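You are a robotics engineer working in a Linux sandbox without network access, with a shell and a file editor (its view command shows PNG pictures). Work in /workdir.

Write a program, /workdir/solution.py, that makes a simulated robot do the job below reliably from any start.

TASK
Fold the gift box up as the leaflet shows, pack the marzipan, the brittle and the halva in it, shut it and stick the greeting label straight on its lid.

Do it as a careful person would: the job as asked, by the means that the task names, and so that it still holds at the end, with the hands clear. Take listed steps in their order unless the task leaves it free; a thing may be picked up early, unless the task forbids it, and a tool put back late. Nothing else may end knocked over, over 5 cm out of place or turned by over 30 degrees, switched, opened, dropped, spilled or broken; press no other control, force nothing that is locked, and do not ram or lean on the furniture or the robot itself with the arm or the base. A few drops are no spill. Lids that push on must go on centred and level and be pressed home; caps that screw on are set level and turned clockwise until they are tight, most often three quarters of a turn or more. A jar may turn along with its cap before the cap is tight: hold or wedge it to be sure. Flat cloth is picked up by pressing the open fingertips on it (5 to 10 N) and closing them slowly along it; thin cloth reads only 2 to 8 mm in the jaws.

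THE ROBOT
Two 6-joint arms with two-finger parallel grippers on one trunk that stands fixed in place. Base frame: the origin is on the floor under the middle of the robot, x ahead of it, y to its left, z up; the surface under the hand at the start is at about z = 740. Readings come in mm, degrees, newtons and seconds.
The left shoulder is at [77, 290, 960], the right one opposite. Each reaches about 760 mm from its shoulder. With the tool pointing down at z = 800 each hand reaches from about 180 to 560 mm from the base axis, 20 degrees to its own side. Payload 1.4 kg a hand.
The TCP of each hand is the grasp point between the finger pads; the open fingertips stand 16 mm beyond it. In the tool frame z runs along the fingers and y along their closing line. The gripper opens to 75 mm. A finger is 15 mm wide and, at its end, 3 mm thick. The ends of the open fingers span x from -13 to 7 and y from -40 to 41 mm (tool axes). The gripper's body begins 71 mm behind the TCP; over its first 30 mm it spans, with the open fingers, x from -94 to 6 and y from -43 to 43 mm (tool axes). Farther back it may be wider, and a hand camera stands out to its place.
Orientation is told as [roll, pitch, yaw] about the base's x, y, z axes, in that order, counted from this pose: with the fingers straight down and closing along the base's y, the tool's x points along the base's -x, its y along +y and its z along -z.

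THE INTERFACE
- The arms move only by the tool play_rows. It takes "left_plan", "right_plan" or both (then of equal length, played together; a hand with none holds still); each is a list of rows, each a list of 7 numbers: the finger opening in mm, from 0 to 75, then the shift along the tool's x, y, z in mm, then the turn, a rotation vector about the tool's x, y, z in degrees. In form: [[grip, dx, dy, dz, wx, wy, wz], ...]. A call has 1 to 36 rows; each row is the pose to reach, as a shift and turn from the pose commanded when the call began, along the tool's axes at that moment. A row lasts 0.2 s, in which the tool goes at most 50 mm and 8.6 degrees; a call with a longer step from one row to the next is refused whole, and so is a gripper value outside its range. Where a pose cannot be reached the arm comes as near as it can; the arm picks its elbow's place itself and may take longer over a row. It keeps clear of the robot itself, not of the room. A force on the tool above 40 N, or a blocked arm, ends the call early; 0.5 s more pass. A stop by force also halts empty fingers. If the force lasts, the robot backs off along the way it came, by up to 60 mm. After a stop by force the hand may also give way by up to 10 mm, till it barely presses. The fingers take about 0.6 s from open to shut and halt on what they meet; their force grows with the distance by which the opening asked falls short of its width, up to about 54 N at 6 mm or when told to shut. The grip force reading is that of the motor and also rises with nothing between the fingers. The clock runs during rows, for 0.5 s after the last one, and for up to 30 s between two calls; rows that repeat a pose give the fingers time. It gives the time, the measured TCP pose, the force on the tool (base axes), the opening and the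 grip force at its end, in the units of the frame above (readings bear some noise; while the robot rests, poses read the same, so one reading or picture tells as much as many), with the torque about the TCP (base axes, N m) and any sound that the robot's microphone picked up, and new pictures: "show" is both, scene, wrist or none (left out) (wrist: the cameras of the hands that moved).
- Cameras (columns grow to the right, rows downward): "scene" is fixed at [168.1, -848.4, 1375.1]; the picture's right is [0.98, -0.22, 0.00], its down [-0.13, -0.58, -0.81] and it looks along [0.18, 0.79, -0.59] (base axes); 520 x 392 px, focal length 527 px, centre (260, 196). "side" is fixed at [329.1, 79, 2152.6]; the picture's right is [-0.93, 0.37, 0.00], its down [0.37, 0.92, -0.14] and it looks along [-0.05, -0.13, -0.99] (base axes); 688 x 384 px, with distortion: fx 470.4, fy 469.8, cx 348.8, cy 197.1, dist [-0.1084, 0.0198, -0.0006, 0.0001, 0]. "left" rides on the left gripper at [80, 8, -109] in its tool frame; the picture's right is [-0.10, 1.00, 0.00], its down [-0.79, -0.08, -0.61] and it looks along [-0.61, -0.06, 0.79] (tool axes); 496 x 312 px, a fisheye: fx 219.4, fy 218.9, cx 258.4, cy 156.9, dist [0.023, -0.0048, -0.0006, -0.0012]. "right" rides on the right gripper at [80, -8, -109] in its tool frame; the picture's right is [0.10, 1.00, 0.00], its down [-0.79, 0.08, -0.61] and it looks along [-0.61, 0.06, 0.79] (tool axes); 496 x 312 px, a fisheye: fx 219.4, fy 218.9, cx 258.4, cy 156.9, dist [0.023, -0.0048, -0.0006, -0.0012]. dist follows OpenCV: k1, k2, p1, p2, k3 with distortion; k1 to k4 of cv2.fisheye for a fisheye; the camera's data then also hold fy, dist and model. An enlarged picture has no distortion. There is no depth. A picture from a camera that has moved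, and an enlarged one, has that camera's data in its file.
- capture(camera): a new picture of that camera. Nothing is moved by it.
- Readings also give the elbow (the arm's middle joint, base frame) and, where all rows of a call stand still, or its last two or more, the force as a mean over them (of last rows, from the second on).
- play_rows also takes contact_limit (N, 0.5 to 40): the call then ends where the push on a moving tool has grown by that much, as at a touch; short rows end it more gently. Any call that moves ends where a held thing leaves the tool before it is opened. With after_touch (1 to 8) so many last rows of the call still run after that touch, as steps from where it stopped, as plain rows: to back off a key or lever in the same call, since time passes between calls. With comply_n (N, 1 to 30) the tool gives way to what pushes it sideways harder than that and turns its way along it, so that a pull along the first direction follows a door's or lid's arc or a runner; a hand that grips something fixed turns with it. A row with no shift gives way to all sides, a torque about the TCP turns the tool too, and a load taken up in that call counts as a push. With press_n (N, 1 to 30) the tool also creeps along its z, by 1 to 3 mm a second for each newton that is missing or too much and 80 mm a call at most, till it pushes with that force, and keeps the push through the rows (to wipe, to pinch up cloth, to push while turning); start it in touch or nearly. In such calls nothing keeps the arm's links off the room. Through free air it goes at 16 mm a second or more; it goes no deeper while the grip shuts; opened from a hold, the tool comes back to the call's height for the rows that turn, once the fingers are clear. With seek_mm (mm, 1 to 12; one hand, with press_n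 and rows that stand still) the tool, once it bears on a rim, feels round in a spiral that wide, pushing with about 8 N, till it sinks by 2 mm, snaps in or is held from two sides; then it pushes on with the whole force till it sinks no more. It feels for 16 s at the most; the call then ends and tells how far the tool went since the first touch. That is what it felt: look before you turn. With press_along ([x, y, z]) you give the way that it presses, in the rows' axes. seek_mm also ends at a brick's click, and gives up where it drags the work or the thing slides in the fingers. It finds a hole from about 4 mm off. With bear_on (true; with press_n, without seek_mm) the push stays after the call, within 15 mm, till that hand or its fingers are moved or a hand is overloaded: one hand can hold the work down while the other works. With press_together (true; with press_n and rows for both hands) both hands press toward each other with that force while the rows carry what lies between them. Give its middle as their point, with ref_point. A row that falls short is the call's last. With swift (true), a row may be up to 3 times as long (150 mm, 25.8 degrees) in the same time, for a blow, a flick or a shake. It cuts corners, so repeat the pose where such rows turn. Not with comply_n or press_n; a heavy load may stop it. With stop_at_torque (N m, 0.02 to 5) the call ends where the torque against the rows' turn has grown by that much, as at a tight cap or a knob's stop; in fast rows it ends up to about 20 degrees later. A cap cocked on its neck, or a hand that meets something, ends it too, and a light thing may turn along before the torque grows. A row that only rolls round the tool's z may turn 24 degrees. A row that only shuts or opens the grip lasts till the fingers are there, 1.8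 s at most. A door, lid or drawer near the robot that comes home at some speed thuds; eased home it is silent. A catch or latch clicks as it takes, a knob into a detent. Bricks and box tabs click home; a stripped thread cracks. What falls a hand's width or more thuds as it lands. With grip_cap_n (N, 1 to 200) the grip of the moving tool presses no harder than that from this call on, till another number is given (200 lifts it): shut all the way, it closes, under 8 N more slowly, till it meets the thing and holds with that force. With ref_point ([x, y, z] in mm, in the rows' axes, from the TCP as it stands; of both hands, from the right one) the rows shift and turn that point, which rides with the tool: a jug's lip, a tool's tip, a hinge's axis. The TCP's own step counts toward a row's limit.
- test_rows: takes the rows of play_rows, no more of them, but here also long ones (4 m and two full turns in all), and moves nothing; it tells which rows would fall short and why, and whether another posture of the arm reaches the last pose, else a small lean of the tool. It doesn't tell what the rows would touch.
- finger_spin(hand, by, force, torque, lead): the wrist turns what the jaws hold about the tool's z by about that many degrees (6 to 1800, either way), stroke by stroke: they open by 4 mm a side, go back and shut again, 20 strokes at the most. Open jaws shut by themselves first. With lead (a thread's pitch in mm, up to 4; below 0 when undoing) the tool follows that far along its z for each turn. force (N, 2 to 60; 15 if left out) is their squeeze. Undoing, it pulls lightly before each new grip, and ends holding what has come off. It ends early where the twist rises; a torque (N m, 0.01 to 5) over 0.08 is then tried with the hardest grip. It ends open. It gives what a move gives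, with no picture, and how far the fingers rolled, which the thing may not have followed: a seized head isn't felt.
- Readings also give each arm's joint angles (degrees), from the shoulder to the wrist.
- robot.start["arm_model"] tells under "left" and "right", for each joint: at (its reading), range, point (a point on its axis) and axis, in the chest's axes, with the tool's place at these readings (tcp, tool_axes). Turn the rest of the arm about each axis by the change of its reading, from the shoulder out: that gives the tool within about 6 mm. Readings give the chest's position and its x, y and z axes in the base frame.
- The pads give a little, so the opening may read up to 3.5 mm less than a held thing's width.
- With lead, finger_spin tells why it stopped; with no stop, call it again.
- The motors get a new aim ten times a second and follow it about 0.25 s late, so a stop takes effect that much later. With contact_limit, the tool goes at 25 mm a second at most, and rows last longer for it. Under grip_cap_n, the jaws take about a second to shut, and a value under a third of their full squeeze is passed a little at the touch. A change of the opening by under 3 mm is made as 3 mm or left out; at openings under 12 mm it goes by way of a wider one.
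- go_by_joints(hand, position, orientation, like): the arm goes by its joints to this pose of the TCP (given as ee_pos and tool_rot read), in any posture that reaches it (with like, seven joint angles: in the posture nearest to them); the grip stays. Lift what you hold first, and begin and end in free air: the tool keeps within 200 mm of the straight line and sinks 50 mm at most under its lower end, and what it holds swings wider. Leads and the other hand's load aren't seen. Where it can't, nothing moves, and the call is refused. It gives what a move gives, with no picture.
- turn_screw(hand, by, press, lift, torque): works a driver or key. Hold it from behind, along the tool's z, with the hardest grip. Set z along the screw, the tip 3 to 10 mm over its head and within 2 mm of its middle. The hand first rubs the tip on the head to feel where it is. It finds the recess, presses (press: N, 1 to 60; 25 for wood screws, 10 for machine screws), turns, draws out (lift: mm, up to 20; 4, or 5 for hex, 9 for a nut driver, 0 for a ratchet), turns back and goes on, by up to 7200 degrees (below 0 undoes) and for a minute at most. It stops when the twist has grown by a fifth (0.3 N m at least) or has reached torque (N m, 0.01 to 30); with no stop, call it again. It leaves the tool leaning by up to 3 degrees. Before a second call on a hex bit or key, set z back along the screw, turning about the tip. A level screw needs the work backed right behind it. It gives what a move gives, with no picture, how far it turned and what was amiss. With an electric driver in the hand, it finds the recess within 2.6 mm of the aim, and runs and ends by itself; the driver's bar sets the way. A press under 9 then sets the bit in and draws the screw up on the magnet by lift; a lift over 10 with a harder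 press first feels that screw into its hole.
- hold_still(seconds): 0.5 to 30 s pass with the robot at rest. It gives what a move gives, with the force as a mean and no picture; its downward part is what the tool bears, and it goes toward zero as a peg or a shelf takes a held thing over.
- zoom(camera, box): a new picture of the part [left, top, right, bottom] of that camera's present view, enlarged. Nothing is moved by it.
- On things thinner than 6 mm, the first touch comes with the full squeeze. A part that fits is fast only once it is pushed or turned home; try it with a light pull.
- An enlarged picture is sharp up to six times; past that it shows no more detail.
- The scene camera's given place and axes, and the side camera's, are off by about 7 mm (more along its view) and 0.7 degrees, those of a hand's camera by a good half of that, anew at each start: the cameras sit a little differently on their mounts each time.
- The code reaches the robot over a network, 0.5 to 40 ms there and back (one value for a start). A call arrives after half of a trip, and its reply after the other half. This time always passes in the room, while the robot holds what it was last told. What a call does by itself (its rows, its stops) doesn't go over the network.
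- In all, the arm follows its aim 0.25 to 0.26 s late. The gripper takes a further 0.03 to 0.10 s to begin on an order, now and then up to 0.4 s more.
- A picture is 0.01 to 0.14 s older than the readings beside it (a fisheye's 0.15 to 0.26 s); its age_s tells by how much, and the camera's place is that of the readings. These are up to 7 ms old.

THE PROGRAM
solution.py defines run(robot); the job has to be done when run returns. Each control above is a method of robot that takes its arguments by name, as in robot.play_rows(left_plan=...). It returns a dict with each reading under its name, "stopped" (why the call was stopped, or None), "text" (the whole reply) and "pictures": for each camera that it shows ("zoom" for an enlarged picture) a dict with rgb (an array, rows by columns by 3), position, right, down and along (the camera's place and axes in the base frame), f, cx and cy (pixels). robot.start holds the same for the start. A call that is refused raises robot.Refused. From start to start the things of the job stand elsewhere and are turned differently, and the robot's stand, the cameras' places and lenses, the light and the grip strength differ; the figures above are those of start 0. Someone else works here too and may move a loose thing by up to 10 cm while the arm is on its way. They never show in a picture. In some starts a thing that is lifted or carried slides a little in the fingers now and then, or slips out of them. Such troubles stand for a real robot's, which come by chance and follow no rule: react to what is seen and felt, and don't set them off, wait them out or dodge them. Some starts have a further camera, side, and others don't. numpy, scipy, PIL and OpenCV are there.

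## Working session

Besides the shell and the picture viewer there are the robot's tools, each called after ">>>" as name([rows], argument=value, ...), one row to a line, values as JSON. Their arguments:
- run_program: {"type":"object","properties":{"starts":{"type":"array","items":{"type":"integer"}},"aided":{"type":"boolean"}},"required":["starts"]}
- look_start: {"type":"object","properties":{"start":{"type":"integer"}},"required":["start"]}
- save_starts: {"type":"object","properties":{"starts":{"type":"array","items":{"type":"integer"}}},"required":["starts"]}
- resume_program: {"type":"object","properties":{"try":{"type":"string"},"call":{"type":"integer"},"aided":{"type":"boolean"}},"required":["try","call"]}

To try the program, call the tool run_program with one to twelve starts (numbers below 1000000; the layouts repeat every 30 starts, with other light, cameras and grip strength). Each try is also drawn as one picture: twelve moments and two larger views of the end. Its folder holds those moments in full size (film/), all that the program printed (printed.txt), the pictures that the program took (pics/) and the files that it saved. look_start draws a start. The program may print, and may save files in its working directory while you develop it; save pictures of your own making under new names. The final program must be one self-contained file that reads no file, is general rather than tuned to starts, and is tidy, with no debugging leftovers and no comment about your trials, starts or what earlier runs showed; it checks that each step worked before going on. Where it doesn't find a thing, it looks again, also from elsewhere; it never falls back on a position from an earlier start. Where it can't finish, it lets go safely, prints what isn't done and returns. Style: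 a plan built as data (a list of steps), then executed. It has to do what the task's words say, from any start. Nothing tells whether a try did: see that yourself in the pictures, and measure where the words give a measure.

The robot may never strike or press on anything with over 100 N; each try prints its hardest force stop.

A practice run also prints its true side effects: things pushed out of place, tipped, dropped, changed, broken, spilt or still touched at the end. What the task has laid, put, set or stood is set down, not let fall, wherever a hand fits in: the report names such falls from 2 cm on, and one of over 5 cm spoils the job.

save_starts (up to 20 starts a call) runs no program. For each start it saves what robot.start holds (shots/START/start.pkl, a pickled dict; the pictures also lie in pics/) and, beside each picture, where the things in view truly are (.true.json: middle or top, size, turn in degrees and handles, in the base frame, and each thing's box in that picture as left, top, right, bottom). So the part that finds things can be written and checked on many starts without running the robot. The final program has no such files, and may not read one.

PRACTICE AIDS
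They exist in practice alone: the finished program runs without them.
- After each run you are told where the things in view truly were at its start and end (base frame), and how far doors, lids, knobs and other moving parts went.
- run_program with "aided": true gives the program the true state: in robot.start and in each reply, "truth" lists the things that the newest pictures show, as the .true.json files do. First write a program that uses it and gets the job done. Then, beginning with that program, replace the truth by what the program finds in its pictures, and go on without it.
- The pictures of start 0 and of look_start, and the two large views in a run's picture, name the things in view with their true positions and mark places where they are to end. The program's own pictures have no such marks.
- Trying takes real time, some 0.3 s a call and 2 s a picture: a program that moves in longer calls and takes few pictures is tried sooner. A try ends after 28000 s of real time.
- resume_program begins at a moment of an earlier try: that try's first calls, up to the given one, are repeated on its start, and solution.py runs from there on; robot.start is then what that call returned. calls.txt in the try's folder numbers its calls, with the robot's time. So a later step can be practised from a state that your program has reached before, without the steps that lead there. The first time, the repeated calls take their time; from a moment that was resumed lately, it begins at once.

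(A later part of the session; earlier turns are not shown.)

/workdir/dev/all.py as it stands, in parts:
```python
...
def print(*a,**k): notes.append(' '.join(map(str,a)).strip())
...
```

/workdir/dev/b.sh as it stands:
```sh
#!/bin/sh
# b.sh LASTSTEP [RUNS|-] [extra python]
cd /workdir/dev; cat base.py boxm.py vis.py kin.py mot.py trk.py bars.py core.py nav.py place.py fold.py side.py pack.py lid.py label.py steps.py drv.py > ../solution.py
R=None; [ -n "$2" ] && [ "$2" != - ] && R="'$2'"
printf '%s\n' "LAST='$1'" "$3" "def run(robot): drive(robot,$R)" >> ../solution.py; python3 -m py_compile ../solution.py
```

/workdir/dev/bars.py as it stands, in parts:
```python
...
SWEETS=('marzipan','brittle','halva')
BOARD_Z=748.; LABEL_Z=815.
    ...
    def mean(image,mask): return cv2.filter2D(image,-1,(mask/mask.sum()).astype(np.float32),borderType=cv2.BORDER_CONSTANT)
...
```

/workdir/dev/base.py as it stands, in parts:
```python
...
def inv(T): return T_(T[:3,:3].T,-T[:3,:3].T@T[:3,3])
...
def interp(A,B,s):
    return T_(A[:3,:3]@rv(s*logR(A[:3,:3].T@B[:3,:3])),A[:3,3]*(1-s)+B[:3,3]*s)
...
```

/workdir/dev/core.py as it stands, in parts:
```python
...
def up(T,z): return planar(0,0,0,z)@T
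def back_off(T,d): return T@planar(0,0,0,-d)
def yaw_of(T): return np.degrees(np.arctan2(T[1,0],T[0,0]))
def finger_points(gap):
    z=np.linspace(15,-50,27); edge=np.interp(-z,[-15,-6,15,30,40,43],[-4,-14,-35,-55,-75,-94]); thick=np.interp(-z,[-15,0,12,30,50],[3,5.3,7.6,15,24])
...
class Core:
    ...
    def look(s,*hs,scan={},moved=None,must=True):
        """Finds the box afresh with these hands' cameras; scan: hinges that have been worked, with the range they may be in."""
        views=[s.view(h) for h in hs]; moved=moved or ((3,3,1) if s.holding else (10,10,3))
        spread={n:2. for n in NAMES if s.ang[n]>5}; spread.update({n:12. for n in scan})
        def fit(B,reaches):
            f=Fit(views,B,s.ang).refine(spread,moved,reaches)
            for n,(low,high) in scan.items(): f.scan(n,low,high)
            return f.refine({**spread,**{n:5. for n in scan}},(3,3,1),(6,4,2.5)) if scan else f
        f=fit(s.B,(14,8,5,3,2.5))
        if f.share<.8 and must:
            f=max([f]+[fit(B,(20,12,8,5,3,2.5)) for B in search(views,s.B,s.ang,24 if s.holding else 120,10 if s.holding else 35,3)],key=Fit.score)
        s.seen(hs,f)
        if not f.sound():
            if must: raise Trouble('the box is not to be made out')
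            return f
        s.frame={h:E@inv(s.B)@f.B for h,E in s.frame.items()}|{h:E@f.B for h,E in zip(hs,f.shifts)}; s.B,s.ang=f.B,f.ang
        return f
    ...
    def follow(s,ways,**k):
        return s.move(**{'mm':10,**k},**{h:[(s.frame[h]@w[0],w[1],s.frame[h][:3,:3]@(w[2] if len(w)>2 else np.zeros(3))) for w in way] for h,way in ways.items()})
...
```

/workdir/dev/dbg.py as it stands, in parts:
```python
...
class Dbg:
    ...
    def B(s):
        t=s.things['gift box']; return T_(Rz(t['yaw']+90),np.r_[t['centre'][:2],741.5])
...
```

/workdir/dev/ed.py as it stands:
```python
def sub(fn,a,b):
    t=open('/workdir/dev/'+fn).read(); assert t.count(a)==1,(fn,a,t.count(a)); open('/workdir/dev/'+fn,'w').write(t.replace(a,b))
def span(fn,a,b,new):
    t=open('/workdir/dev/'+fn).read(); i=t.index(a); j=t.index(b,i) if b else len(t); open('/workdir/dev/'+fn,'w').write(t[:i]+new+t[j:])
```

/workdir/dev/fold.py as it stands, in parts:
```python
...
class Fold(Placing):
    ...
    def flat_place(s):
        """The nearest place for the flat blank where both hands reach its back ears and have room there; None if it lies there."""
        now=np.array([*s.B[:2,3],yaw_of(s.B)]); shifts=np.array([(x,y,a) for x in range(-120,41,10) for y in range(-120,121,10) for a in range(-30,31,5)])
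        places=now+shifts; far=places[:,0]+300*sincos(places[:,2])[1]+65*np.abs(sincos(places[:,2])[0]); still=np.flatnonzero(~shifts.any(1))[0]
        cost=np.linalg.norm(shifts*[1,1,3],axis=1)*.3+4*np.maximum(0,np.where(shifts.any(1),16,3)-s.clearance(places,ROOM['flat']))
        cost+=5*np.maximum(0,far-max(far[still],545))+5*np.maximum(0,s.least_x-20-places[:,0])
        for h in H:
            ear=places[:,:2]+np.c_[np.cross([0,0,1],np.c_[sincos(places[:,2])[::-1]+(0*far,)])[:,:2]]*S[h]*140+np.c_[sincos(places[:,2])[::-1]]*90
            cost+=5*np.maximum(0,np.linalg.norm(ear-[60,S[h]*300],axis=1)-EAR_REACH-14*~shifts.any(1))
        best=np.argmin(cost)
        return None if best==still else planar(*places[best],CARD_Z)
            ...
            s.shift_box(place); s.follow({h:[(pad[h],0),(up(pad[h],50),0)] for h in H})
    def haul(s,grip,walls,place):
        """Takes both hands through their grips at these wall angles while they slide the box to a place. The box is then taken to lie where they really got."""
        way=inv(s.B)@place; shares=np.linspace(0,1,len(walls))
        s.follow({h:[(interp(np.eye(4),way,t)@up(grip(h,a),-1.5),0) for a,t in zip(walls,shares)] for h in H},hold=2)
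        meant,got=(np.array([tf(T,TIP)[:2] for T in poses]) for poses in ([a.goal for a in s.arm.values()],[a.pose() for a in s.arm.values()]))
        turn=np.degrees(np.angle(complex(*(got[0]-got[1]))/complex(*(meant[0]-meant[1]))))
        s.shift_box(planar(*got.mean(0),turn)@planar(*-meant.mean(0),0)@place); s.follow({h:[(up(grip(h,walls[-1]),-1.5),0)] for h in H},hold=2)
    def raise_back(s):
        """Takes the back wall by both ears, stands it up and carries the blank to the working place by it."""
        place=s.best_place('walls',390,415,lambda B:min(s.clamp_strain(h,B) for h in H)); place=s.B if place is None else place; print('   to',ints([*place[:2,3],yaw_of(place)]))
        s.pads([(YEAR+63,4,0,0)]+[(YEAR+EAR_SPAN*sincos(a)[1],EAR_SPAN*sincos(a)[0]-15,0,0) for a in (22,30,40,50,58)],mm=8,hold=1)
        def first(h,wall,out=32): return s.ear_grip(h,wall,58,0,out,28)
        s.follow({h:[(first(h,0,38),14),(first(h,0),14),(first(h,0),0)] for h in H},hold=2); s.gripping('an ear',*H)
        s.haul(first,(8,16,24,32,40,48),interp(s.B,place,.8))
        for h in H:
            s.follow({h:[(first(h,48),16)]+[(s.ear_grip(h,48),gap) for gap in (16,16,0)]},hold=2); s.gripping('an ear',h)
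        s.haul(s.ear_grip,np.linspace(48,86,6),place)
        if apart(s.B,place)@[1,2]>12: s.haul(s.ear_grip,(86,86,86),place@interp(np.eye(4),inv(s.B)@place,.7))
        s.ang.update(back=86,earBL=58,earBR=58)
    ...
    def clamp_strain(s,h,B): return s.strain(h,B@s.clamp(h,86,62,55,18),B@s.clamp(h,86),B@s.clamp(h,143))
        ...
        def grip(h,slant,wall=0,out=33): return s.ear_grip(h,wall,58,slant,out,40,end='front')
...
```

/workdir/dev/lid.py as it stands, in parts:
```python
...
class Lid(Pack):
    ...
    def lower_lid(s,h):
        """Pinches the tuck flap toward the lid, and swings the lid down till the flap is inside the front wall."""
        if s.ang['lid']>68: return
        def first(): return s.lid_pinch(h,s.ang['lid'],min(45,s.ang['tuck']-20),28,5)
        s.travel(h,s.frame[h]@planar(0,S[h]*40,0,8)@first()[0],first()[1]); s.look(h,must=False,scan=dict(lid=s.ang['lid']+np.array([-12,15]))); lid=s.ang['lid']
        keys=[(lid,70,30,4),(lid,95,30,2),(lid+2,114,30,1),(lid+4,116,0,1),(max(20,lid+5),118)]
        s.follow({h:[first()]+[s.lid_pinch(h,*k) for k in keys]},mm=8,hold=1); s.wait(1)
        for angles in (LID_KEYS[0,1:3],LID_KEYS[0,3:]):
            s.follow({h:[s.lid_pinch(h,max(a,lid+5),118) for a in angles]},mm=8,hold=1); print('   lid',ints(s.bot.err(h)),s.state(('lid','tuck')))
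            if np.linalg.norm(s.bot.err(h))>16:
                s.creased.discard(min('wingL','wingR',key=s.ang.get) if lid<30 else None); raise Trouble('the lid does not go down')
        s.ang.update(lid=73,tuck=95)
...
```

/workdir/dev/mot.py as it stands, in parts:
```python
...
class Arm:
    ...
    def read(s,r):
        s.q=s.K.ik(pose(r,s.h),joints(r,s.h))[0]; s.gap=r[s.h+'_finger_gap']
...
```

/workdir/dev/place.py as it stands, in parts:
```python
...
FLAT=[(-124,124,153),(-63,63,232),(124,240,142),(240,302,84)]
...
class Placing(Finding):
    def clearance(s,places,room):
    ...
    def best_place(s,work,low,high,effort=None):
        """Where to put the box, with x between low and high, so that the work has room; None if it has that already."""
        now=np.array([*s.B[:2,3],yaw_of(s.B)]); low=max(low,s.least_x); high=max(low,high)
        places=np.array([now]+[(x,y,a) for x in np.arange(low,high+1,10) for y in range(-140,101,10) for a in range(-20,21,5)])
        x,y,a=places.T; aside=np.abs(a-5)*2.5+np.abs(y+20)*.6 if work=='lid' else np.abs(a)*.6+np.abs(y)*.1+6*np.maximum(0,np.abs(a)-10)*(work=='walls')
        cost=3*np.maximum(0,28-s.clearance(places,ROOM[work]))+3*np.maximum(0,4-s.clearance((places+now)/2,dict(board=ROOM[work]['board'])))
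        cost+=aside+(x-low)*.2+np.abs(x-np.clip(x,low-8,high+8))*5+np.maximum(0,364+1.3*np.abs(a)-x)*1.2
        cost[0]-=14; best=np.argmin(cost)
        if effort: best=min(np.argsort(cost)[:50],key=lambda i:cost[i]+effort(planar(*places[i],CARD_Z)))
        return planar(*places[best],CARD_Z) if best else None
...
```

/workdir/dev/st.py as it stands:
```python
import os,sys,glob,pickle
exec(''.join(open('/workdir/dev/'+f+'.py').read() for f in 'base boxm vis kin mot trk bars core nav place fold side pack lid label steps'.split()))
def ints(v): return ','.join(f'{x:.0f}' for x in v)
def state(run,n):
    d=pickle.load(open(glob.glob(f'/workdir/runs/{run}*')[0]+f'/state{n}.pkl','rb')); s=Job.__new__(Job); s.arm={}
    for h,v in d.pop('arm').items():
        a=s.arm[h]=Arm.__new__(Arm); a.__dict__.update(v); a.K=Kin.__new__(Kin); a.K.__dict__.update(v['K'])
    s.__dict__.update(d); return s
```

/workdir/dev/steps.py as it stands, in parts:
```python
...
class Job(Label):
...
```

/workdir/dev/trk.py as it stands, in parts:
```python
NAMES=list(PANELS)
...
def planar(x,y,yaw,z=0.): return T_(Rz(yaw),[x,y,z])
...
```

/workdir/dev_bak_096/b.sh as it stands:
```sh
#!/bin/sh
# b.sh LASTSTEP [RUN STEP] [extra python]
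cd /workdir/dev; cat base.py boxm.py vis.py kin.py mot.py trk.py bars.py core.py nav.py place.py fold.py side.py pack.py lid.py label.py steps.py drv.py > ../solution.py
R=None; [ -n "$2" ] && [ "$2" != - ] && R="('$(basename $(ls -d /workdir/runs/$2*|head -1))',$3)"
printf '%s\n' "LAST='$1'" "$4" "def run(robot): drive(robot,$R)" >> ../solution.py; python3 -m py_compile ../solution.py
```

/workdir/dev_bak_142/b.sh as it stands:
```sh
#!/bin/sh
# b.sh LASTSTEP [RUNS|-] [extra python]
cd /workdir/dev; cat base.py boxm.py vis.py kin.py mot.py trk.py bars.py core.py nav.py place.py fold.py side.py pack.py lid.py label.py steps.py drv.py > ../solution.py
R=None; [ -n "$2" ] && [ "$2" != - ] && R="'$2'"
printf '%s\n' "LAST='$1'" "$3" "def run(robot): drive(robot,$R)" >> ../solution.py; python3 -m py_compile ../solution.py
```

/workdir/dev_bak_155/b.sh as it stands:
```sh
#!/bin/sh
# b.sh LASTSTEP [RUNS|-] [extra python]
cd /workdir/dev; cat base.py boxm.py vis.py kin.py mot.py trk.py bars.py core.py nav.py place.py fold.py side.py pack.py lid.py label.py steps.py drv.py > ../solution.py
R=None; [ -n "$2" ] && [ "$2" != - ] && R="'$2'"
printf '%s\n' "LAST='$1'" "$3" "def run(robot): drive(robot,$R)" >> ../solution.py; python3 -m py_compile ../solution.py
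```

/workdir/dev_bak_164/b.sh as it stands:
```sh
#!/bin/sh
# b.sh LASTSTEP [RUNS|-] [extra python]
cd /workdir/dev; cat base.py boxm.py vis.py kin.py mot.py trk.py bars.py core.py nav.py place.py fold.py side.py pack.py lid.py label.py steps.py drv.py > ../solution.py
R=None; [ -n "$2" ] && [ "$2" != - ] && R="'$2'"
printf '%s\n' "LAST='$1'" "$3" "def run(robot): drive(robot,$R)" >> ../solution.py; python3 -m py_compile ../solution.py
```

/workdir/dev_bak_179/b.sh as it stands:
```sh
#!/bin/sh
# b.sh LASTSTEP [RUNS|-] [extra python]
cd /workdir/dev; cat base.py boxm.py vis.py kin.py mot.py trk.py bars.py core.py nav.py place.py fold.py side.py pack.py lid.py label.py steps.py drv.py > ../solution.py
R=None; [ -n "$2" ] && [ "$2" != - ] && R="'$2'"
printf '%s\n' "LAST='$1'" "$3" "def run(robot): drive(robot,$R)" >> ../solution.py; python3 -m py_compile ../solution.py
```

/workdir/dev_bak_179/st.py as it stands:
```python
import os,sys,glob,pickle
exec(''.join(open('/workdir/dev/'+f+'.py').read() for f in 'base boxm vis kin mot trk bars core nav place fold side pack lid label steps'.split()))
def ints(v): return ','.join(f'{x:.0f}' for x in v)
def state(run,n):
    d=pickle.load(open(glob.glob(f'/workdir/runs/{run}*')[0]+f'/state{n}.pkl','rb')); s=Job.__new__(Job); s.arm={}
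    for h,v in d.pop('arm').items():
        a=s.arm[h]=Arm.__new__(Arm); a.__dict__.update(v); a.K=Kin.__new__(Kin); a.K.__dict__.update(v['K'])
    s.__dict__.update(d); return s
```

```bash
cd /workdir; grep -H "   lid \|   pin \|   wing \|   label \|   tilt" runs/180_start*/log.txt | sed 's/runs.180_//;s/.log.txt//' | cut -c1-120; dev/b.sh lower_lid 180 'MAXT=0; PEEK=0; trace_moves(size=150,at=(0,0,110)); WATCH=("lid","tuck","wingL","wingR")'; cat dev/sh2.py | head -20
```

```text
start12:   wing 147 91
start12:   wing 147 45
start12:   wing 147 90
start12:   pin -45,94,63 -4,7,19
start12:   lid -2,-1,5  lid=42.5 tuck=119.9
start12:   lid -6,-1,-0  lid=74.6 tuck=119.4
start12:   label 0.97 1.00 -5,0,4
start12:   label 0.97 0.90 -0,0,-1
start12:   tilt 28
start13:   wing 147 87
start13:   wing 157 92
start13:   wing 147 89
start13:   pin -43,96,63 -5,6,18
start13:   lid 4,3,8  lid=34.1 tuck=130.5
start13:   lid 17,7,21  lid=44.9 tuck=132.8
start13:   wing 147 90
start13:   pin -45,94,53 -0,-0,9
start13:   pin -46,92,54 -3,2,11
start13:   pin -73,124,18 0,-1,2
start14:   wing 147 91
start14:   wing 147 87
start14:   pin -47,95,62 -4,4,18
start14:   lid 3,-0,8  lid=39.0 tuck=128.2
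start14:   lid 1,-1,4  lid=71.8 tuck=130.8
start14:   label 0.97 1.00 -5,1,0
start14:   label 0.97 0.83 0,1,-2
start14:   tilt 33
start3:   wing 147 89
start3:   wing 147 89
start3:   pin -47,97,64 -5,7,20
start3:   lid -0,-0,7  lid=41.8 tuck=124.0
start3:   lid -5,-1,0  lid=76.0 tuck=120.6
start3:   label 1.00 1.00 -6,-1,6
start3:   label 0.98 0.88 0,1,-0
start3:   tilt 28
start5:   wing 147 91
start5:   wing 147 94
start5:   pin -44,95,66 -1,6,19
start5:   lid -1,1,6  lid=43.7 tuck=116.3
start5:   lid -5,3,1  lid=75.3 tuck=112.1
start5:   label 0.97 1.00 -1,-4,-2
start5:   label 0.98 0.85 2,1,-1
start5:   tilt 28
start9:   wing 147 88
start9:   wing 147 91
start9:   pin -42,93,64 -5,5,19
start9:   lid -0,2,6  lid=39.3 tuck=125.1
start9:   lid -1,2,4  lid=68.9 tuck=130.4
start9:   label 1.00 1.00 -6,1,4
start9:   label 1.00 0.90 -0,0,-0
start9:   tilt 28
exec(open('/workdir/dev/lib.py').read())
import os
def getrun(a): return sorted(glob.glob('/workdir/runs/*'),key=os.path.getmtime)[-1] if a=='-' else glob.glob(f'/workdir/runs/{a}*')[0]
def views_of(e): return [View(p,C,[(*e['hands'][h],h==c) for h in H],pv[:3,3],er[[0,3]]) for c,(p,C,pv,er) in zip(e['hs'],e['views'])]
if __name__=='__main__':
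    log,peeks=pickle.load(open(getrun(sys.argv[1])+'/log.pkl','rb')); ims=[]; W=int(os.environ.get('W',400))
    for a in sys.argv[2:]:
        if a[0]=='p':
            for i in (eval(f'[{a[1:]}]') if a[1:] else range(len(peeks))): ims.append((f'p{i} {peeks[i][0]}',(255*(peeks[i][1]/255.)**.7).astype(np.uint8)))
        else:
            for i in eval(f'[{a}]'):
                e=log[i]
                for v,E in zip(views_of(e),e['shifts']): ims.append((f"{i} {e['step']}",draw_edges(v,E@e['B'],e['ang'],max(1,W/496))))
    out=[]
    for n,a in ims:
        a=cv2.resize(a,(W,int(a.shape[0]*W/a.shape[1])),interpolation=cv2.INTER_AREA); cv2.putText(a,n,(3,14),0,.5,(255,255,0),1,cv2.LINE_AA); out.append(a)
    save('a.png',tile(out,min(len(out),int(os.environ.get('N',4)))))
```

>>> resume_program(try="180_start13", call=465, aided=true)

```text
start 13: the program ran to its end; ended at 1102 s after 14 calls; force stops 0; side effects: eid board was pushed out of place; eid box lid is still touched; eid box flap is still touched; eid box left roll is still touched; picture: runs/182_start13/film.png
truly, at the start (base frame, mm): gift box middle [299.0, -137.0, 741.0], turned -62.0 degrees; marzipan middle [285.0, 157.0, 757.0], turned -51.0 degrees; gift box inside top [303.0, -135.0, 743.0], turned -62.0 degrees; brittle middle [345.0, 213.0, 756.0], turned -47.0 degrees; halva middle [405.0, 269.0, 757.0], turned -43.0 degrees; greeting label middle [399.0, -476.0, 815.0], turned -98.0 degrees; gift box left back ear middle [322.0, 14.0, 741.0], turned to 0.0 degrees (shut 90.0, open 0.0); sweets board middle [345.0, 213.0, 744.0], turned -47.0 degrees; gift box right outer wall middle [361.0, -252.0, 741.0], turned to 0.0 degrees (shut 90.0, open 0.0); gift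 box right wall top middle [377.0, -283.0, 741.0], turned to 0.0 degrees (shut 90.0, open 0.0); gift box right front ear middle [277.0, -289.0, 741.0], turned to -0.0 degrees (shut 90.0, open 0.0); gift box left lid wing middle [410.0, 48.0, 741.0], turned to 0.0 degrees (shut 90.0, open 0.0); gift box left inner wall middle [205.0, 38.0, 741.0], turned to 0.0 degrees (shut 90.0, open 0.0); gift box left wall top middle [221.0, 8.0, 741.0], turned to 0.0 degrees (shut 90.0, open 0.0); gift box right inner wall middle [394.0, -313.0, 741.0], turned to 0.0 degrees (shut 90.0, open 0.0); gift box right back ear middle [438.0, -202.0, 741.0], turned to 0.0 degrees (shut 90.0, open 0.0)
truly, at the end (base frame, mm): gift box middle [388.0, -74.0, 741.0], turned -79.0 degrees; marzipan middle [380.0, -13.0, 752.0], turned 10.0 degrees; gift box inside top [392.0, -73.0, 743.0], turned -79.0 degrees; brittle middle [397.0, -121.0, 751.0], turned 11.0 degrees; halva middle [387.0, -63.0, 752.0], turned 10.0 degrees; greeting label middle [399.0, -476.0, 815.0], turned -98.0 degrees; gift box tuck flap middle [353.0, -81.0, 832.0], turned to 139.7 degrees (shut 90.0, open 0.0); gift box lid middle [394.0, -73.0, 832.0], turned to 62.0 degrees (shut 90.0, open 0.0); gift box left lid wing middle [367.0, 10.0, 811.0], turned to 91.4 degrees (shut 90.0, open 0.0); gift box left wall top middle [370.0, 19.0, 804.0], turned to 92.4 degrees (shut 90.0, open 0.0); gift box right lid wing middle [399.0, -159.0, 811.0], turned to 92.8 degrees (shut 90.0, open 0.0); gift box left outer wall middle [369.0, 23.0, 773.0], turned to 90.4 degrees (shut 90.0, open 0.0); gift box left inner wall middle [370.0, 16.0, 773.0], turned to 87.8 degrees (shut 90.0, open 0.0); gift box right wall top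 middle [406.0, -167.0, 805.0], turned to 86.2 degrees (shut 90.0, open 0.0); gift box front wall middle [327.0, -85.0, 773.0], turned to 90.3 degrees (shut 90.0, open 0.0); gift box right inner wall middle [405.0, -164.0, 774.0], turned to 93.1 degrees (shut 90.0, open 0.0)
truly, parts that move: gift box left back ear turns from 90 (shut) to 0 (open) degrees: 0 at the start, 0 to 90.1 on the way, 90 at the end; gift box right outer wall turns from 90 (shut) to 0 (open) degrees: 0 at the start, 0 to 0 on the way, 0 at the end; gift box right wall top turns from 90 (shut) to 0 (open) degrees: 0 at the start, 0 to 86.3 on the way, 86.2 at the end; gift box right front ear turns from 90 (shut) to 0 (open) degrees: -0 at the start, -0 to -0 on the way, -0 at the end; gift box left lid wing turns from 90 (shut) to 0 (open) degrees: 0 at the start, 0 to 91.4 on the way, 91.4 at the end; gift box left inner wall turns from 90 (shut) to 0 (open) degrees: 0 at the start, 0 to 87.9 on the way, 87.8 at the end; gift box left wall top turns from 90 (shut) to 0 (open) degrees: 0 at the start, 0 to 92.4 on the way, 92.4 at the end; gift box right inner wall turns from 90 (shut) to 0 (open) degrees: 0 at the start, 0 to 93.1 on the way, 93.1 at the end
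END 55lower_lid 479 []
```

```bash
cd /workdir; cat runs/182_start13/log.txt | cut -c1-200; W=420 N=3 python3 dev/sh2.py 182_start13 0 p 2>&1 | tail -2
```

```text
   mv 467 388,-73,11 -66,-398,74,-19,0 r:62,-70,220 e-1,2,-4 F-3,5,16 F8,4,2  lid=1.4 tuck=67.1 wingL=91.4 wingR=92.8
   mv 471 388,-74,11 -66,-397,74,-19,0 r:9,-29,144 e-3,3,2 F-3,4,16 F6,3,5  lid=17.1 tuck=120.8 wingL=91.4 wingR=92.8
   mv 475 388,-74,11 -66,-397,74,-19,0 r:-12,-30,115 e2,3,6 F-2,4,15 F3,2,3  lid=36.3 tuck=129.7 wingL=91.4 wingR=92.8
   lid 2,3,6  lid=36.3 tuck=129.7
   mv 478 388,-74,11 -66,-397,74,-19,0 r:-21,-29,83 e6,4,11 F-2,4,16 F-1,-1,9  lid=62.0 tuck=139.7 wingL=91.4 wingR=92.8
   lid 6,4,11  lid=62.0 tuck=139.7
55 lower_lid right @ 479 388,-74,11,0 BACK=95 EARFL=89 EARBL=89 OUTERR=84 EARFR=89 EARBR=91 front=90 innerL=88 innerR=93 lid=62 outerL=90 topL=92 topR=86 tuck=140 wingL=91 wingR=93
```

View /workdir/v/a.png

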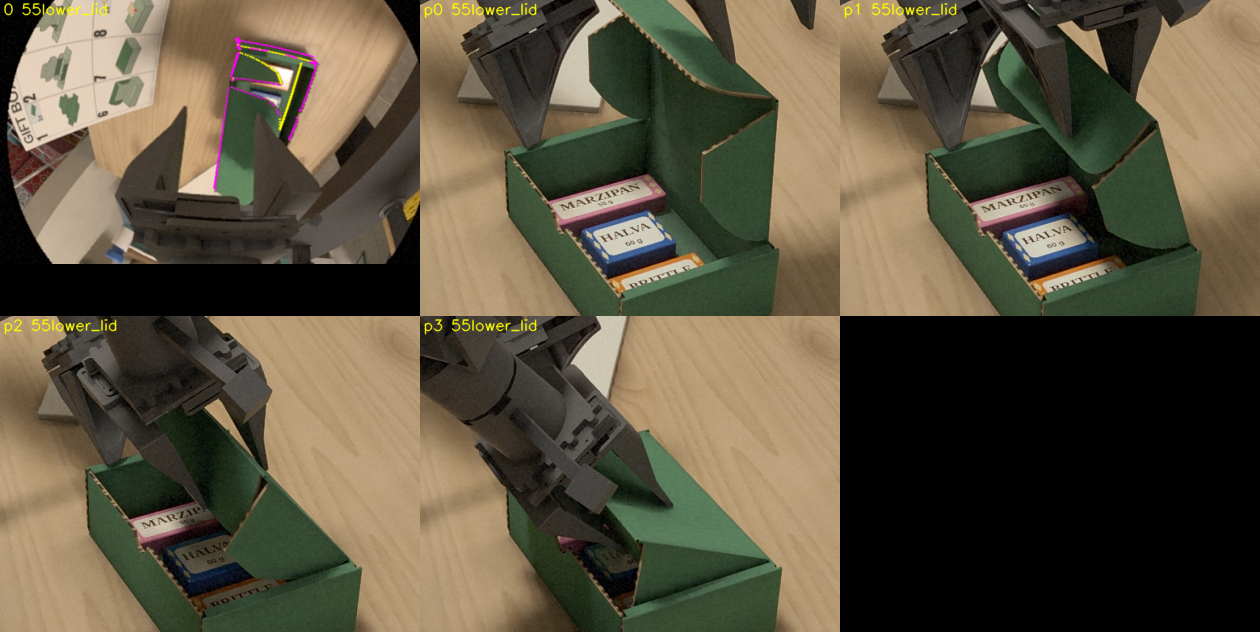

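```bash
cd /workdir/dev; cat dry.py | cut -c1-240 | head -40; cat dryrun.sh
```

```text
"""dry run of solution.py (a resumed build) on an ideal robot; leaves a trail in runs/dry"""
import os,sys,collections
os.makedirs('/workdir/runs/dry',exist_ok=True); os.chdir('/workdir/runs/dry'); exec(open('/workdir/solution.py').read())
class Mock:
    class Refused(Exception): pass
    start={}
    def __getattr__(s,n): return lambda **k: collections.defaultdict(float,stopped=None)
def take(s,r):
    s.r=r; return r
_play=Bot.play
def play(s,ways,**k):
    r=_play(s,ways,**k)
    for h in ways: a=s.arm[h]; a.q=a.qc-a.load-a.dead*a.lag()*.7; a.gap=max(a.grip,3)
    return r
Bot.take=take; Bot.play=play
Dev.spot=lambda *a:0; fit_block=lambda v,n,T,*a:(T,1,1); Dev.look=Dev.view=Dev.peek=Dev.expect=Dev.wait=lambda *a,**k:None
Dev.in_reach=lambda *a:True; Dev.spot_label=lambda *a:0; LOUD=1; TRACE=None; exec(os.environ.get('X','')); run(Mock())
#!/bin/sh
cd /workdir; OMP_NUM_THREADS=1 BL=2 EL=2 python3 dev/all.py ${2:-end} "$1"
```

```bash
cd /workdir/dev; cat > /tmp/path.py <<'E'
exec(open('/workdir/dev/st.py').read())
import json
def setup(k):
    st=pickle.load(open(f'/workdir/shots/{k}/start.pkl','rb')); T={}
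    for f in glob.glob(f'/workdir/shots/{k}/pics/*.true.json'):
        d=json.load(open(f)); d=d['things'] if isinstance(d,dict) and 'things' in d else d
        for t in d: T[t['name']]=t
    s=Job.__new__(Job); s.arm={h:Arm(h,st,st['arm_model'][h]) for h in H}; s.ang={n:0. for n in NAMES}
    P=lambda n,turn=0,z=None: planar(*T[n]['centre'][:2],T[n]['yaw']+turn,z or T[n]['centre'][2])
    s.B=P('gift box',90,CARD_Z); s.sweets={n:P(n,0,BOARD_Z) for n in SWEETS}; s.label=P('greeting label')
    places=np.array([T[:2,3] for T in s.sweets.values()]); row=np.linalg.svd(places-places.mean(0))[2][0]
    s.board=planar(*places.mean(0),np.degrees(np.arctan2(row[1],row[0])),BOARD_Z); s.least_x=s.B[0,3]-65-.9*abs(yaw_of(s.B)); s.locked=set()
    return s
def xya(T): return np.array([*T[:2,3],yaw_of(T)])
if __name__=='__main__':
  for k in range(30):
    try: s=setup(k)
    except KeyError as e: print(k,'missing',e); continue
    B0=s.B; p=s.flat_place(); 
    if p is not None: s.B=p
    place=s.best_place('walls',390,415,lambda B:min(s.clamp_strain(h,B) for h in H)); place=s.B if place is None else place
    path=np.array([xya(interp(s.B,place,t)) for t in np.linspace(0,1,11)])
    print(k,ints(xya(B0)),'->',ints(xya(s.B)),'->',ints(xya(place)),'board',ints(s.clearance(path,dict(board=FLAT))),'| raised',ints(s.clearance(path,dict(board=[(-124,63,153),(-63,63,232)]))[[3,5,7,10]]),'| feeder',ints(s.clearance(path,dict(feeder=FLAT))[[0,3,5,7,10]]))
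E
OMP_NUM_THREADS=1 python3 /tmp/path.py
```

```text
0 288,-128,-7 -> 288,-98,-2 -> 390,-100,0 board 24,25,26,27,28,28,29,30,31,32,33 | raised 27,28,30,33 | feeder 38,30,25,24,24
1 379,-35,-3 -> 379,-35,-3 -> 400,0,-5 board 70,66,62,58,55,50,46,42,38,33,29 | raised 58,50,42,29 | feeder 99,99,99,99,99
2 274,2,-28 -> 274,2,-28 -> 400,-70,0 board 4,4,4,6,8,11,15,19,24,30,37 | raised 6,11,19,37 | feeder 99,93,75,66,47
3 235,-115,-3 -> 235,-95,2 -> 400,-70,0 board 48,46,44,42,40,38,36,34,32,30,28 | raised 42,38,34,28 | feeder 38,26,29,34,41
4 397,-82,-30 -> 297,-132,-10 -> 410,-120,0 board 17,14,12,10,8,6,5,4,6,11,10 | raised 10,6,4,10 | feeder 31,51,58,28,9
5 242,-21,-2 -> 242,-21,-2 -> 400,0,-5 board 18,15,13,10,7,4,0,3,10,19,28 | raised 10,4,3,28 | feeder 68,56,54,52,61
6 304,100,32 -> 284,80,27 -> 390,40,5 board 50,60,64,56,55,60,65,70,76,82,88 | raised 56,60,70,88 | feeder 99,88,78,68,56
7 317,-31,-7 -> 317,-31,-7 -> 390,0,10 board 77,73,70,66,64,61,59,58,54,45,35 | raised 66,61,58,55 | feeder 88,75,73,78,87
8 258,-9,4 -> 258,-9,4 -> 390,-100,0 board 19,28,37,45,31,17,4,13,21,29,37 | raised 45,17,13,37 | feeder 99,99,99,99,85
9 295,-152,23 -> 275,-102,23 -> 410,-100,0 board 34,42,44,29,13,0,-9,-6,-5,-5,-6 | raised 29,0,-6,-6 | feeder 21,6,-0,-5,-10
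10 279,-105,3 -> 279,-105,3 -> 390,-130,5 board 26,23,16,12,15,18,21,24,28,31,34 | raised 12,18,24,34 | feeder 98,82,71,63,54
11 276,-7,21 -> 276,-7,21 -> 400,10,-5 board 61,58,59,61,63,65,63,61,59,58,57 | raised 61,65,61,57 | feeder 27,25,23,23,29
12 462,-98,-29 -> 392,-58,1 -> 392,-58,1 board 43,43,43,43,43,43,43,43,43,43,43 | raised 43,43,43,43 | feeder 99,99,99,99,99
13 299,-137,28 -> 299,-137,28 -> 410,-140,-5 board 27,7,-9,-14,-9,-6,-6,-3,6,20,35 | raised -14,-6,-3,35 | feeder 63,59,58,57,60
14 282,16,6 -> 282,16,6 -> 390,-90,0 board 7,20,31,30,27,24,22,19,18,29,40 | raised 30,24,19,40 | feeder 99,99,99,95,62
15 315,-141,4 -> 315,-121,4 -> 410,-120,0 board 23,21,22,23,24,24,24,24,24,24,24 | raised 23,24,24,24 | feeder 24,17,15,15,14
16 360,-109,-8 -> 350,-99,-3 -> 390,-90,0 board 52,51,49,48,46,45,43,42,40,39,37 | raised 48,45,42,37 | feeder 42,39,40,43,40
17 317,89,-8 -> 317,89,-8 -> 390,30,10 board 4,4,4,3,4,8,11,12,14,16,19 | raised 3,8,16,23 | feeder 99,99,78,66,48
18 345,-86,18 -> 345,-86,18 -> 390,-10,10 board 90,83,77,71,65,59,52,47,40,34,28 | raised 71,59,47,28 | feeder 47,66,79,93,99
19 258,31,4 -> 258,31,4 -> 410,-40,0 board 43,48,41,26,14,3,11,19,26,34,41 | raised 26,3,19,41 | feeder 99,79,58,43,21
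20 268,-120,2 -> 268,-120,2 -> 390,-140,5 board 22,24,24,25,25,27,27,28,29,29,31 | raised 25,27,28,31 | feeder 99,99,93,83,74
21 409,16,4 -> 409,16,4 -> 400,0,-5 board 16,18,21,23,25,27,28,30,32,34,36 | raised 23,27,30,36 | feeder 97,96,98,99,99
22 341,-159,19 -> 341,-159,19 -> 390,-110,0 board 73,73,75,79,83,77,68,60,51,43,36 | raised 96,77,60,36 | feeder 58,69,77,84,96
23 450,-157,-11 -> 390,-107,9 -> 390,-107,9 board 49,49,49,49,49,49,49,49,49,49,49 | raised 68,68,68,68 | feeder 99,99,99,99,99
24 348,-42,-16 -> 328,-62,-11 -> 390,-90,0 board 16,18,21,23,26,29,32,35,38,42,46 | raised 23,29,35,46 | feeder 99,93,75,62,48
25 353,-28,-8 -> 353,-28,-8 -> 400,0,5 board 86,82,77,73,69,65,61,57,54,50,47 | raised 73,65,57,47 | feeder 77,71,69,67,72
26 288,24,-26 -> 288,24,-26 -> 400,0,5 board 27,28,29,31,32,35,39,43,48,53,52 | raised 31,35,43,52 | feeder 99,99,89,82,77
27 310,-24,10 -> 310,-24,10 -> 390,-30,10 board 6,8,10,12,14,16,18,20,22,24,22 | raised 71,59,49,33 | feeder 99,99,99,96,90
28 329,10,4 -> 329,10,4 -> 400,10,-5 board 80,71,63,56,50,45,43,44,44,44,44 | raised 56,45,44,44 | feeder 49,41,36,31,24
29 428,-21,17 -> 398,-21,7 -> 398,-21,7 board 80,80,80,80,80,80,80,80,80,80,80 | raised 86,86,86,86 | feeder 99,99,99,99,99
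```

```bash
cd /workdir/dev; cp -r ../dev ../dev_bak_182; python3 - <<'E'
exec(open('/workdir/dev/ed.py').read())
sub('core.py',"""        spread={n:2. for n in NAMES if s.ang[n]>5}; spread.update""","""        square=[part+LR[h] for h in s.locked for part in ('outer','earF','earB')]+['front','back']*(len(s.locked)==2); s.ang.update(dict.fromkeys(square,89.8))
        spread={n:2. for n in NAMES if s.ang[n]>5 and n not in square}; spread.update""")
sub('core.py',"def yaw_of(T): return np.degrees(np.arctan2(T[1,0],T[0,0]))","def yaw_of(T): return np.degrees(np.arctan2(T[1,0],T[0,0]))\ndef place_of(T): return np.array([*T[:2,3],yaw_of(T)])")
sub('place.py',"now=np.array([*s.B[:2,3],yaw_of(s.B)]); low","now=place_of(s.B); low")
sub('fold.py',"now=np.array([*s.B[:2,3],yaw_of(s.B)]); shifts","now=place_of(s.B); shifts")
span('fold.py',"    def haul(s,grip,walls,place):","        meant,got=",'''    def route(s,place):
        """The blank's way to a place in tenths, swerving as little as will keep it off the board."""
        def way(swerve): return [planar(0,-swerve*min(1,t/.2,(1-t)/.3),0)@interp(s.B,place,t) for t in np.linspace(0,1,11)]
        def cost(swerve):
            places=np.array([place_of(T) for T in way(swerve)[2:-1]])
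            return swerve+3*sum(max(0,14-s.clearance(places,{thing:FLAT}).min()) for thing in ('board','feeder'))
        return way(min(range(0,41,5),key=cost))
    def haul(s,grip,walls,places):
        """Takes both hands through their grips at these wall angles while they slide the box through these places. The box is then taken to lie where they really got."""
        s.follow({h:[(inv(s.B)@place@up(grip(h,a),-1.5),0) for a,place in zip(walls,places)] for h in H},hold=2)
''')
sub('fold.py',"@planar(*-meant.mean(0),0)@place)","@planar(*-meant.mean(0),0)@places[-1])")
sub('fold.py',"s.haul(first,(8,16,24,32,40,48),interp(s.B,place,.8))","s.haul(first,range(8,49,5),s.route(place)[:9])")
sub('fold.py',"s.haul(s.ear_grip,np.linspace(48,86,6),place)","s.haul(s.ear_grip,np.linspace(48,86,6),[interp(s.B,place,t) for t in np.linspace(0,1,6)])")
sub('fold.py',"s.haul(s.ear_grip,(86,86,86),place@interp(np.eye(4),inv(s.B)@place,.7))","s.haul(s.ear_grip,(86,86,86),[interp(s.B,place,t) for t in (0,.85,1.7)])")
sub('lid.py',"s.creased.discard(min('wingL','wingR',key=s.ang.get) if lid<30 else None); raise","s.creased-={wing for wing in s.creased if s.ang[wing]<87 and lid<30}; raise")
E
grep -n "def interp" -A3 base.py; sed -n '/def haul/,/def raise_back/p' fold.py | cut -c1-200
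cat > /tmp/path2.py <<'E'
exec(open('/tmp/path.py').read().split("if __name__")[0])
for k in (13,9,5,8,19,4,17,2):
    s=setup(k); p=s.flat_place()
    if p is not None: s.B=p
    place=s.best_place('walls',390,415,lambda B:min(s.clamp_strain(h,B) for h in H)); place=s.B if place is None else place
    path=np.array([xya(T) for T in s.route(place)])
    print(k,ints(path[:,1]),'board',ints(s.clearance(path,dict(board=FLAT))),'| feeder',ints(s.clearance(path,dict(feeder=FLAT))))
E
OMP_NUM_THREADS=1 python3 /tmp/path2.py; cd ..; dev/b.sh press_lid 180 'MAXT=1; PEEK=0; VERBOSE=1'
```

```text
16:def interp(A,B,s):
17-    return T_(A[:3,:3]@rv(s*logR(A[:3,:3].T@B[:3,:3])),A[:3,3]*(1-s)+B[:3,3]*s)
18-def pose(r,h): return T_(rpy2R(r[h+'_tool_rot']),r[h+'_ee_pos'])
19-def camT(p): return T_(np.stack([p['right'],p['down'],p['along']],1),p['position'])
    def haul(s,grip,walls,places):
        """Takes both hands through their grips at these wall angles while they slide the box through these places. The box is then taken to lie where they really got."""
        s.follow({h:[(inv(s.B)@place@up(grip(h,a),-1.5),0) for a,place in zip(walls,places)] for h in H},hold=2)
        meant,got=(np.array([tf(T,TIP)[:2] for T in poses]) for poses in ([a.goal for a in s.arm.values()],[a.pose() for a in s.arm.values()]))
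        turn=np.degrees(np.angle(complex(*(got[0]-got[1]))/complex(*(meant[0]-meant[1]))))
        s.shift_box(planar(*got.mean(0),turn)@planar(*-meant.mean(0),0)@places[-1]); s.follow({h:[(up(grip(h,walls[-1]),-1.5),0)] for h in H},hold=2)
    def raise_back(s):
13 -137,-155,-173,-173,-173,-174,-174,-174,-163,-151,-140 board 27,19,14,19,25,28,29,28,24,30,35 | feeder 63,45,27,25,24,23,23,23,35,47,60
9 -102,-104,-107,-106,-106,-106,-106,-106,-104,-102,-100 board 34,44,49,32,14,1,-4,-1,-1,-3,-6 | feeder 21,13,5,1,-2,-5,-7,-10,-11,-11,-10
5 -21,-26,-32,-30,-28,-26,-23,-21,-14,-7,0 board 18,23,28,25,22,19,15,13,17,23,28 | feeder 68,55,43,41,40,39,38,37,45,53,61
8 -9,-23,-37,-46,-55,-64,-74,-83,-88,-94,-100 board 19,33,47,46,32,17,13,23,27,32,37 | feeder 99,99,99,99,99,99,99,99,97,91,85
19 31,19,7,-0,-7,-14,-22,-29,-32,-36,-40 board 43,53,43,31,15,13,21,29,33,37,41 | feeder 99,93,78,70,58,48,40,33,28,24,21
4 -132,-133,-135,-133,-132,-131,-130,-129,-126,-123,-120 board 17,17,17,15,13,11,10,9,9,12,10 | feeder 31,35,40,46,52,53,43,28,13,5,9
17 89,73,57,51,45,40,34,28,28,29,30 board 4,5,16,17,18,20,23,26,25,23,19 | feeder 99,99,97,84,71,60,51,46,47,48,48
2 2,-10,-22,-30,-37,-44,-51,-58,-62,-66,-70 board 4,9,14,15,18,21,24,29,31,34,37 | feeder 99,99,96,83,74,65,59,56,55,52,47
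```

>>> resume_program(try="180_start13", call=465, aided=true)

```text
start 13: the program ran to its end; ended at 1125 s after 16 calls; force stops 0; side effects: eid board was pushed out of place; picture: runs/183_start13/film.png
truly, at the start (base frame, mm): gift box middle [299.0, -137.0, 741.0], turned -62.0 degrees; marzipan middle [285.0, 157.0, 757.0], turned -51.0 degrees; gift box inside top [303.0, -135.0, 743.0], turned -62.0 degrees; brittle middle [345.0, 213.0, 756.0], turned -47.0 degrees; halva middle [405.0, 269.0, 757.0], turned -43.0 degrees; greeting label middle [399.0, -476.0, 815.0], turned -98.0 degrees; gift box left back ear middle [322.0, 14.0, 741.0], turned to 0.0 degrees (shut 90.0, open 0.0); sweets board middle [345.0, 213.0, 744.0], turned -47.0 degrees; gift box right outer wall middle [361.0, -252.0, 741.0], turned to 0.0 degrees (shut 90.0, open 0.0); gift box right wall top middle [377.0, -283.0, 741.0], turned to 0.0 degrees (shut 90.0, open 0.0); gift box right front ear middle [277.0, -289.0, 741.0], turned to -0.0 degrees (shut 90.0, open 0.0); gift box left lid wing middle [410.0, 48.0, 741.0], turned to 0.0 degrees (shut 90.0, open 0.0); gift box left inner wall middle [205.0, 38.0, 741.0], turned to 0.0 degrees (shut 90.0, open 0.0); gift box left wall top middle [221.0, 8.0, 741.0], turned to 0.0 degrees (shut 90.0, open 0.0); gift box right inner wall middle [394.0, -313.0, 741.0], turned to 0.0 degrees (shut 90.0, open 0.0); gift box right back ear middle [438.0, -202.0, 741.0], turned to 0.0 degrees (shut 90.0, open 0.0)
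truly, at the end (base frame, mm): gift box middle [393.0, -71.0, 741.0], turned -79.0 degrees; marzipan middle [385.0, -10.0, 752.0], turned 10.0 degrees; halva middle [392.0, -61.0, 752.0], turned 10.0 degrees; greeting label middle [399.0, -476.0, 815.0], turned -98.0 degrees; gift box right wall top middle [411.0, -165.0, 805.0], turned to 86.1 degrees (shut 90.0, open 0.0); gift box left wall top middle [375.0, 22.0, 804.0], turned to 91.5 degrees (shut 90.0, open 0.0); gift box left outer wall middle [374.0, 25.0, 773.0], turned to 89.6 degrees (shut 90.0, open 0.0); gift box left lid wing middle [377.0, 14.0, 779.0], turned to 91.3 degrees (shut 90.0, open 0.0); gift box right lid wing middle [409.0, -156.0, 779.0], turned to 92.7 degrees (shut 90.0, open 0.0); gift box right outer wall middle [411.0, -168.0, 773.0], turned to 89.6 degrees (shut 90.0, open 0.0); gift box right inner wall middle [410.0, -161.0, 774.0], turned to 93.3 degrees (shut 90.0, open 0.0); gift box left inner wall middle [376.0, 18.0, 773.0], turned to 87.8 degrees (shut 90.0, open 0.0); gift box lid middle [393.0, -71.0, 802.0], turned to 91.0 degrees (shut 90.0, open 0.0); gift box front wall middle [332.0, -83.0, 773.0], turned to 89.2 degrees (shut 90.0, open 0.0); gift box tuck flap middle [335.0, -82.0, 772.0], turned to 88.6 degrees (shut 90.0, open 0.0); gift box back wall middle [453.0, -60.0, 773.0], turned to 91.2 degrees (shut 90.0, open 0.0)
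truly, parts that move: gift box left back ear turns from 90 (shut) to 0 (open) degrees: 0 at the start, 0 to 0 on the way, 0 at the end; gift box right outer wall turns from 90 (shut) to 0 (open) degrees: 0 at the start, 0 to 89.6 on the way, 89.6 at the end; gift box right wall top turns from 90 (shut) to 0 (open) degrees: 0 at the start, 0 to 86.3 on the way, 86.1 at the end; gift box right front ear turns from 90 (shut) to 0 (open) degrees: -0 at the start, -0 to -0 on the way, -0 at the end; gift box left lid wing turns from 90 (shut) to 0 (open) degrees: 0 at the start, 0 to 91.4 on the way, 91.3 at the end; gift box left inner wall turns from 90 (shut) to 0 (open) degrees: 0 at the start, 0 to 87.9 on the way, 87.8 at the end; gift box left wall top turns from 90 (shut) to 0 (open) degrees: 0 at the start, 0 to 92.4 on the way, 91.5 at the end; gift box right inner wall turns from 90 (shut) to 0 (open) degrees: 0 at the start, 0 to 93.3 on the way, 93.3 at the end
END 56press_lid 481 []
```

```bash
cd /workdir; cat runs/183_start13/log.txt | cut -c1-160; dev/b.sh end - 'MAXT=4; PEEK=0'
```

```text
  look#0 r 360 0.83 d-15,-8,-3 -2,2,-1
   lid 0,0,8  lid=41.3 tuck=124.6
   HITCH stopped in row 8 (right hand): the held thing left the tool; the commanded pose is now the 348,-117,821 F-1,1,2 F0,-0,2
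   lid -3,-3,0  lid=78.7 tuck=125.6
55 lower_lid right @ 472 388,-74,11,0 BACK=90 EARFL=90 EARBL=90 OUTERR=90 EARFR=90 EARBR=90 front=90 innerL=88 innerR=93 lid=79 outerL=90 topL=92 topR=86 tuck=1
  look#1 lr 971 0.73 d-11,-14,-3 -1,2,1 2,-2,-0
56 press_lid right @ 481 393,-71,11,0 BACK=90 TUCK=81 EARFL=90 EARBL=90 EARFR=90 EARBR=90 front=89 innerL=88 innerR=93 lid=91 outerL=90 outerR=90 topL=92 topR=8
```

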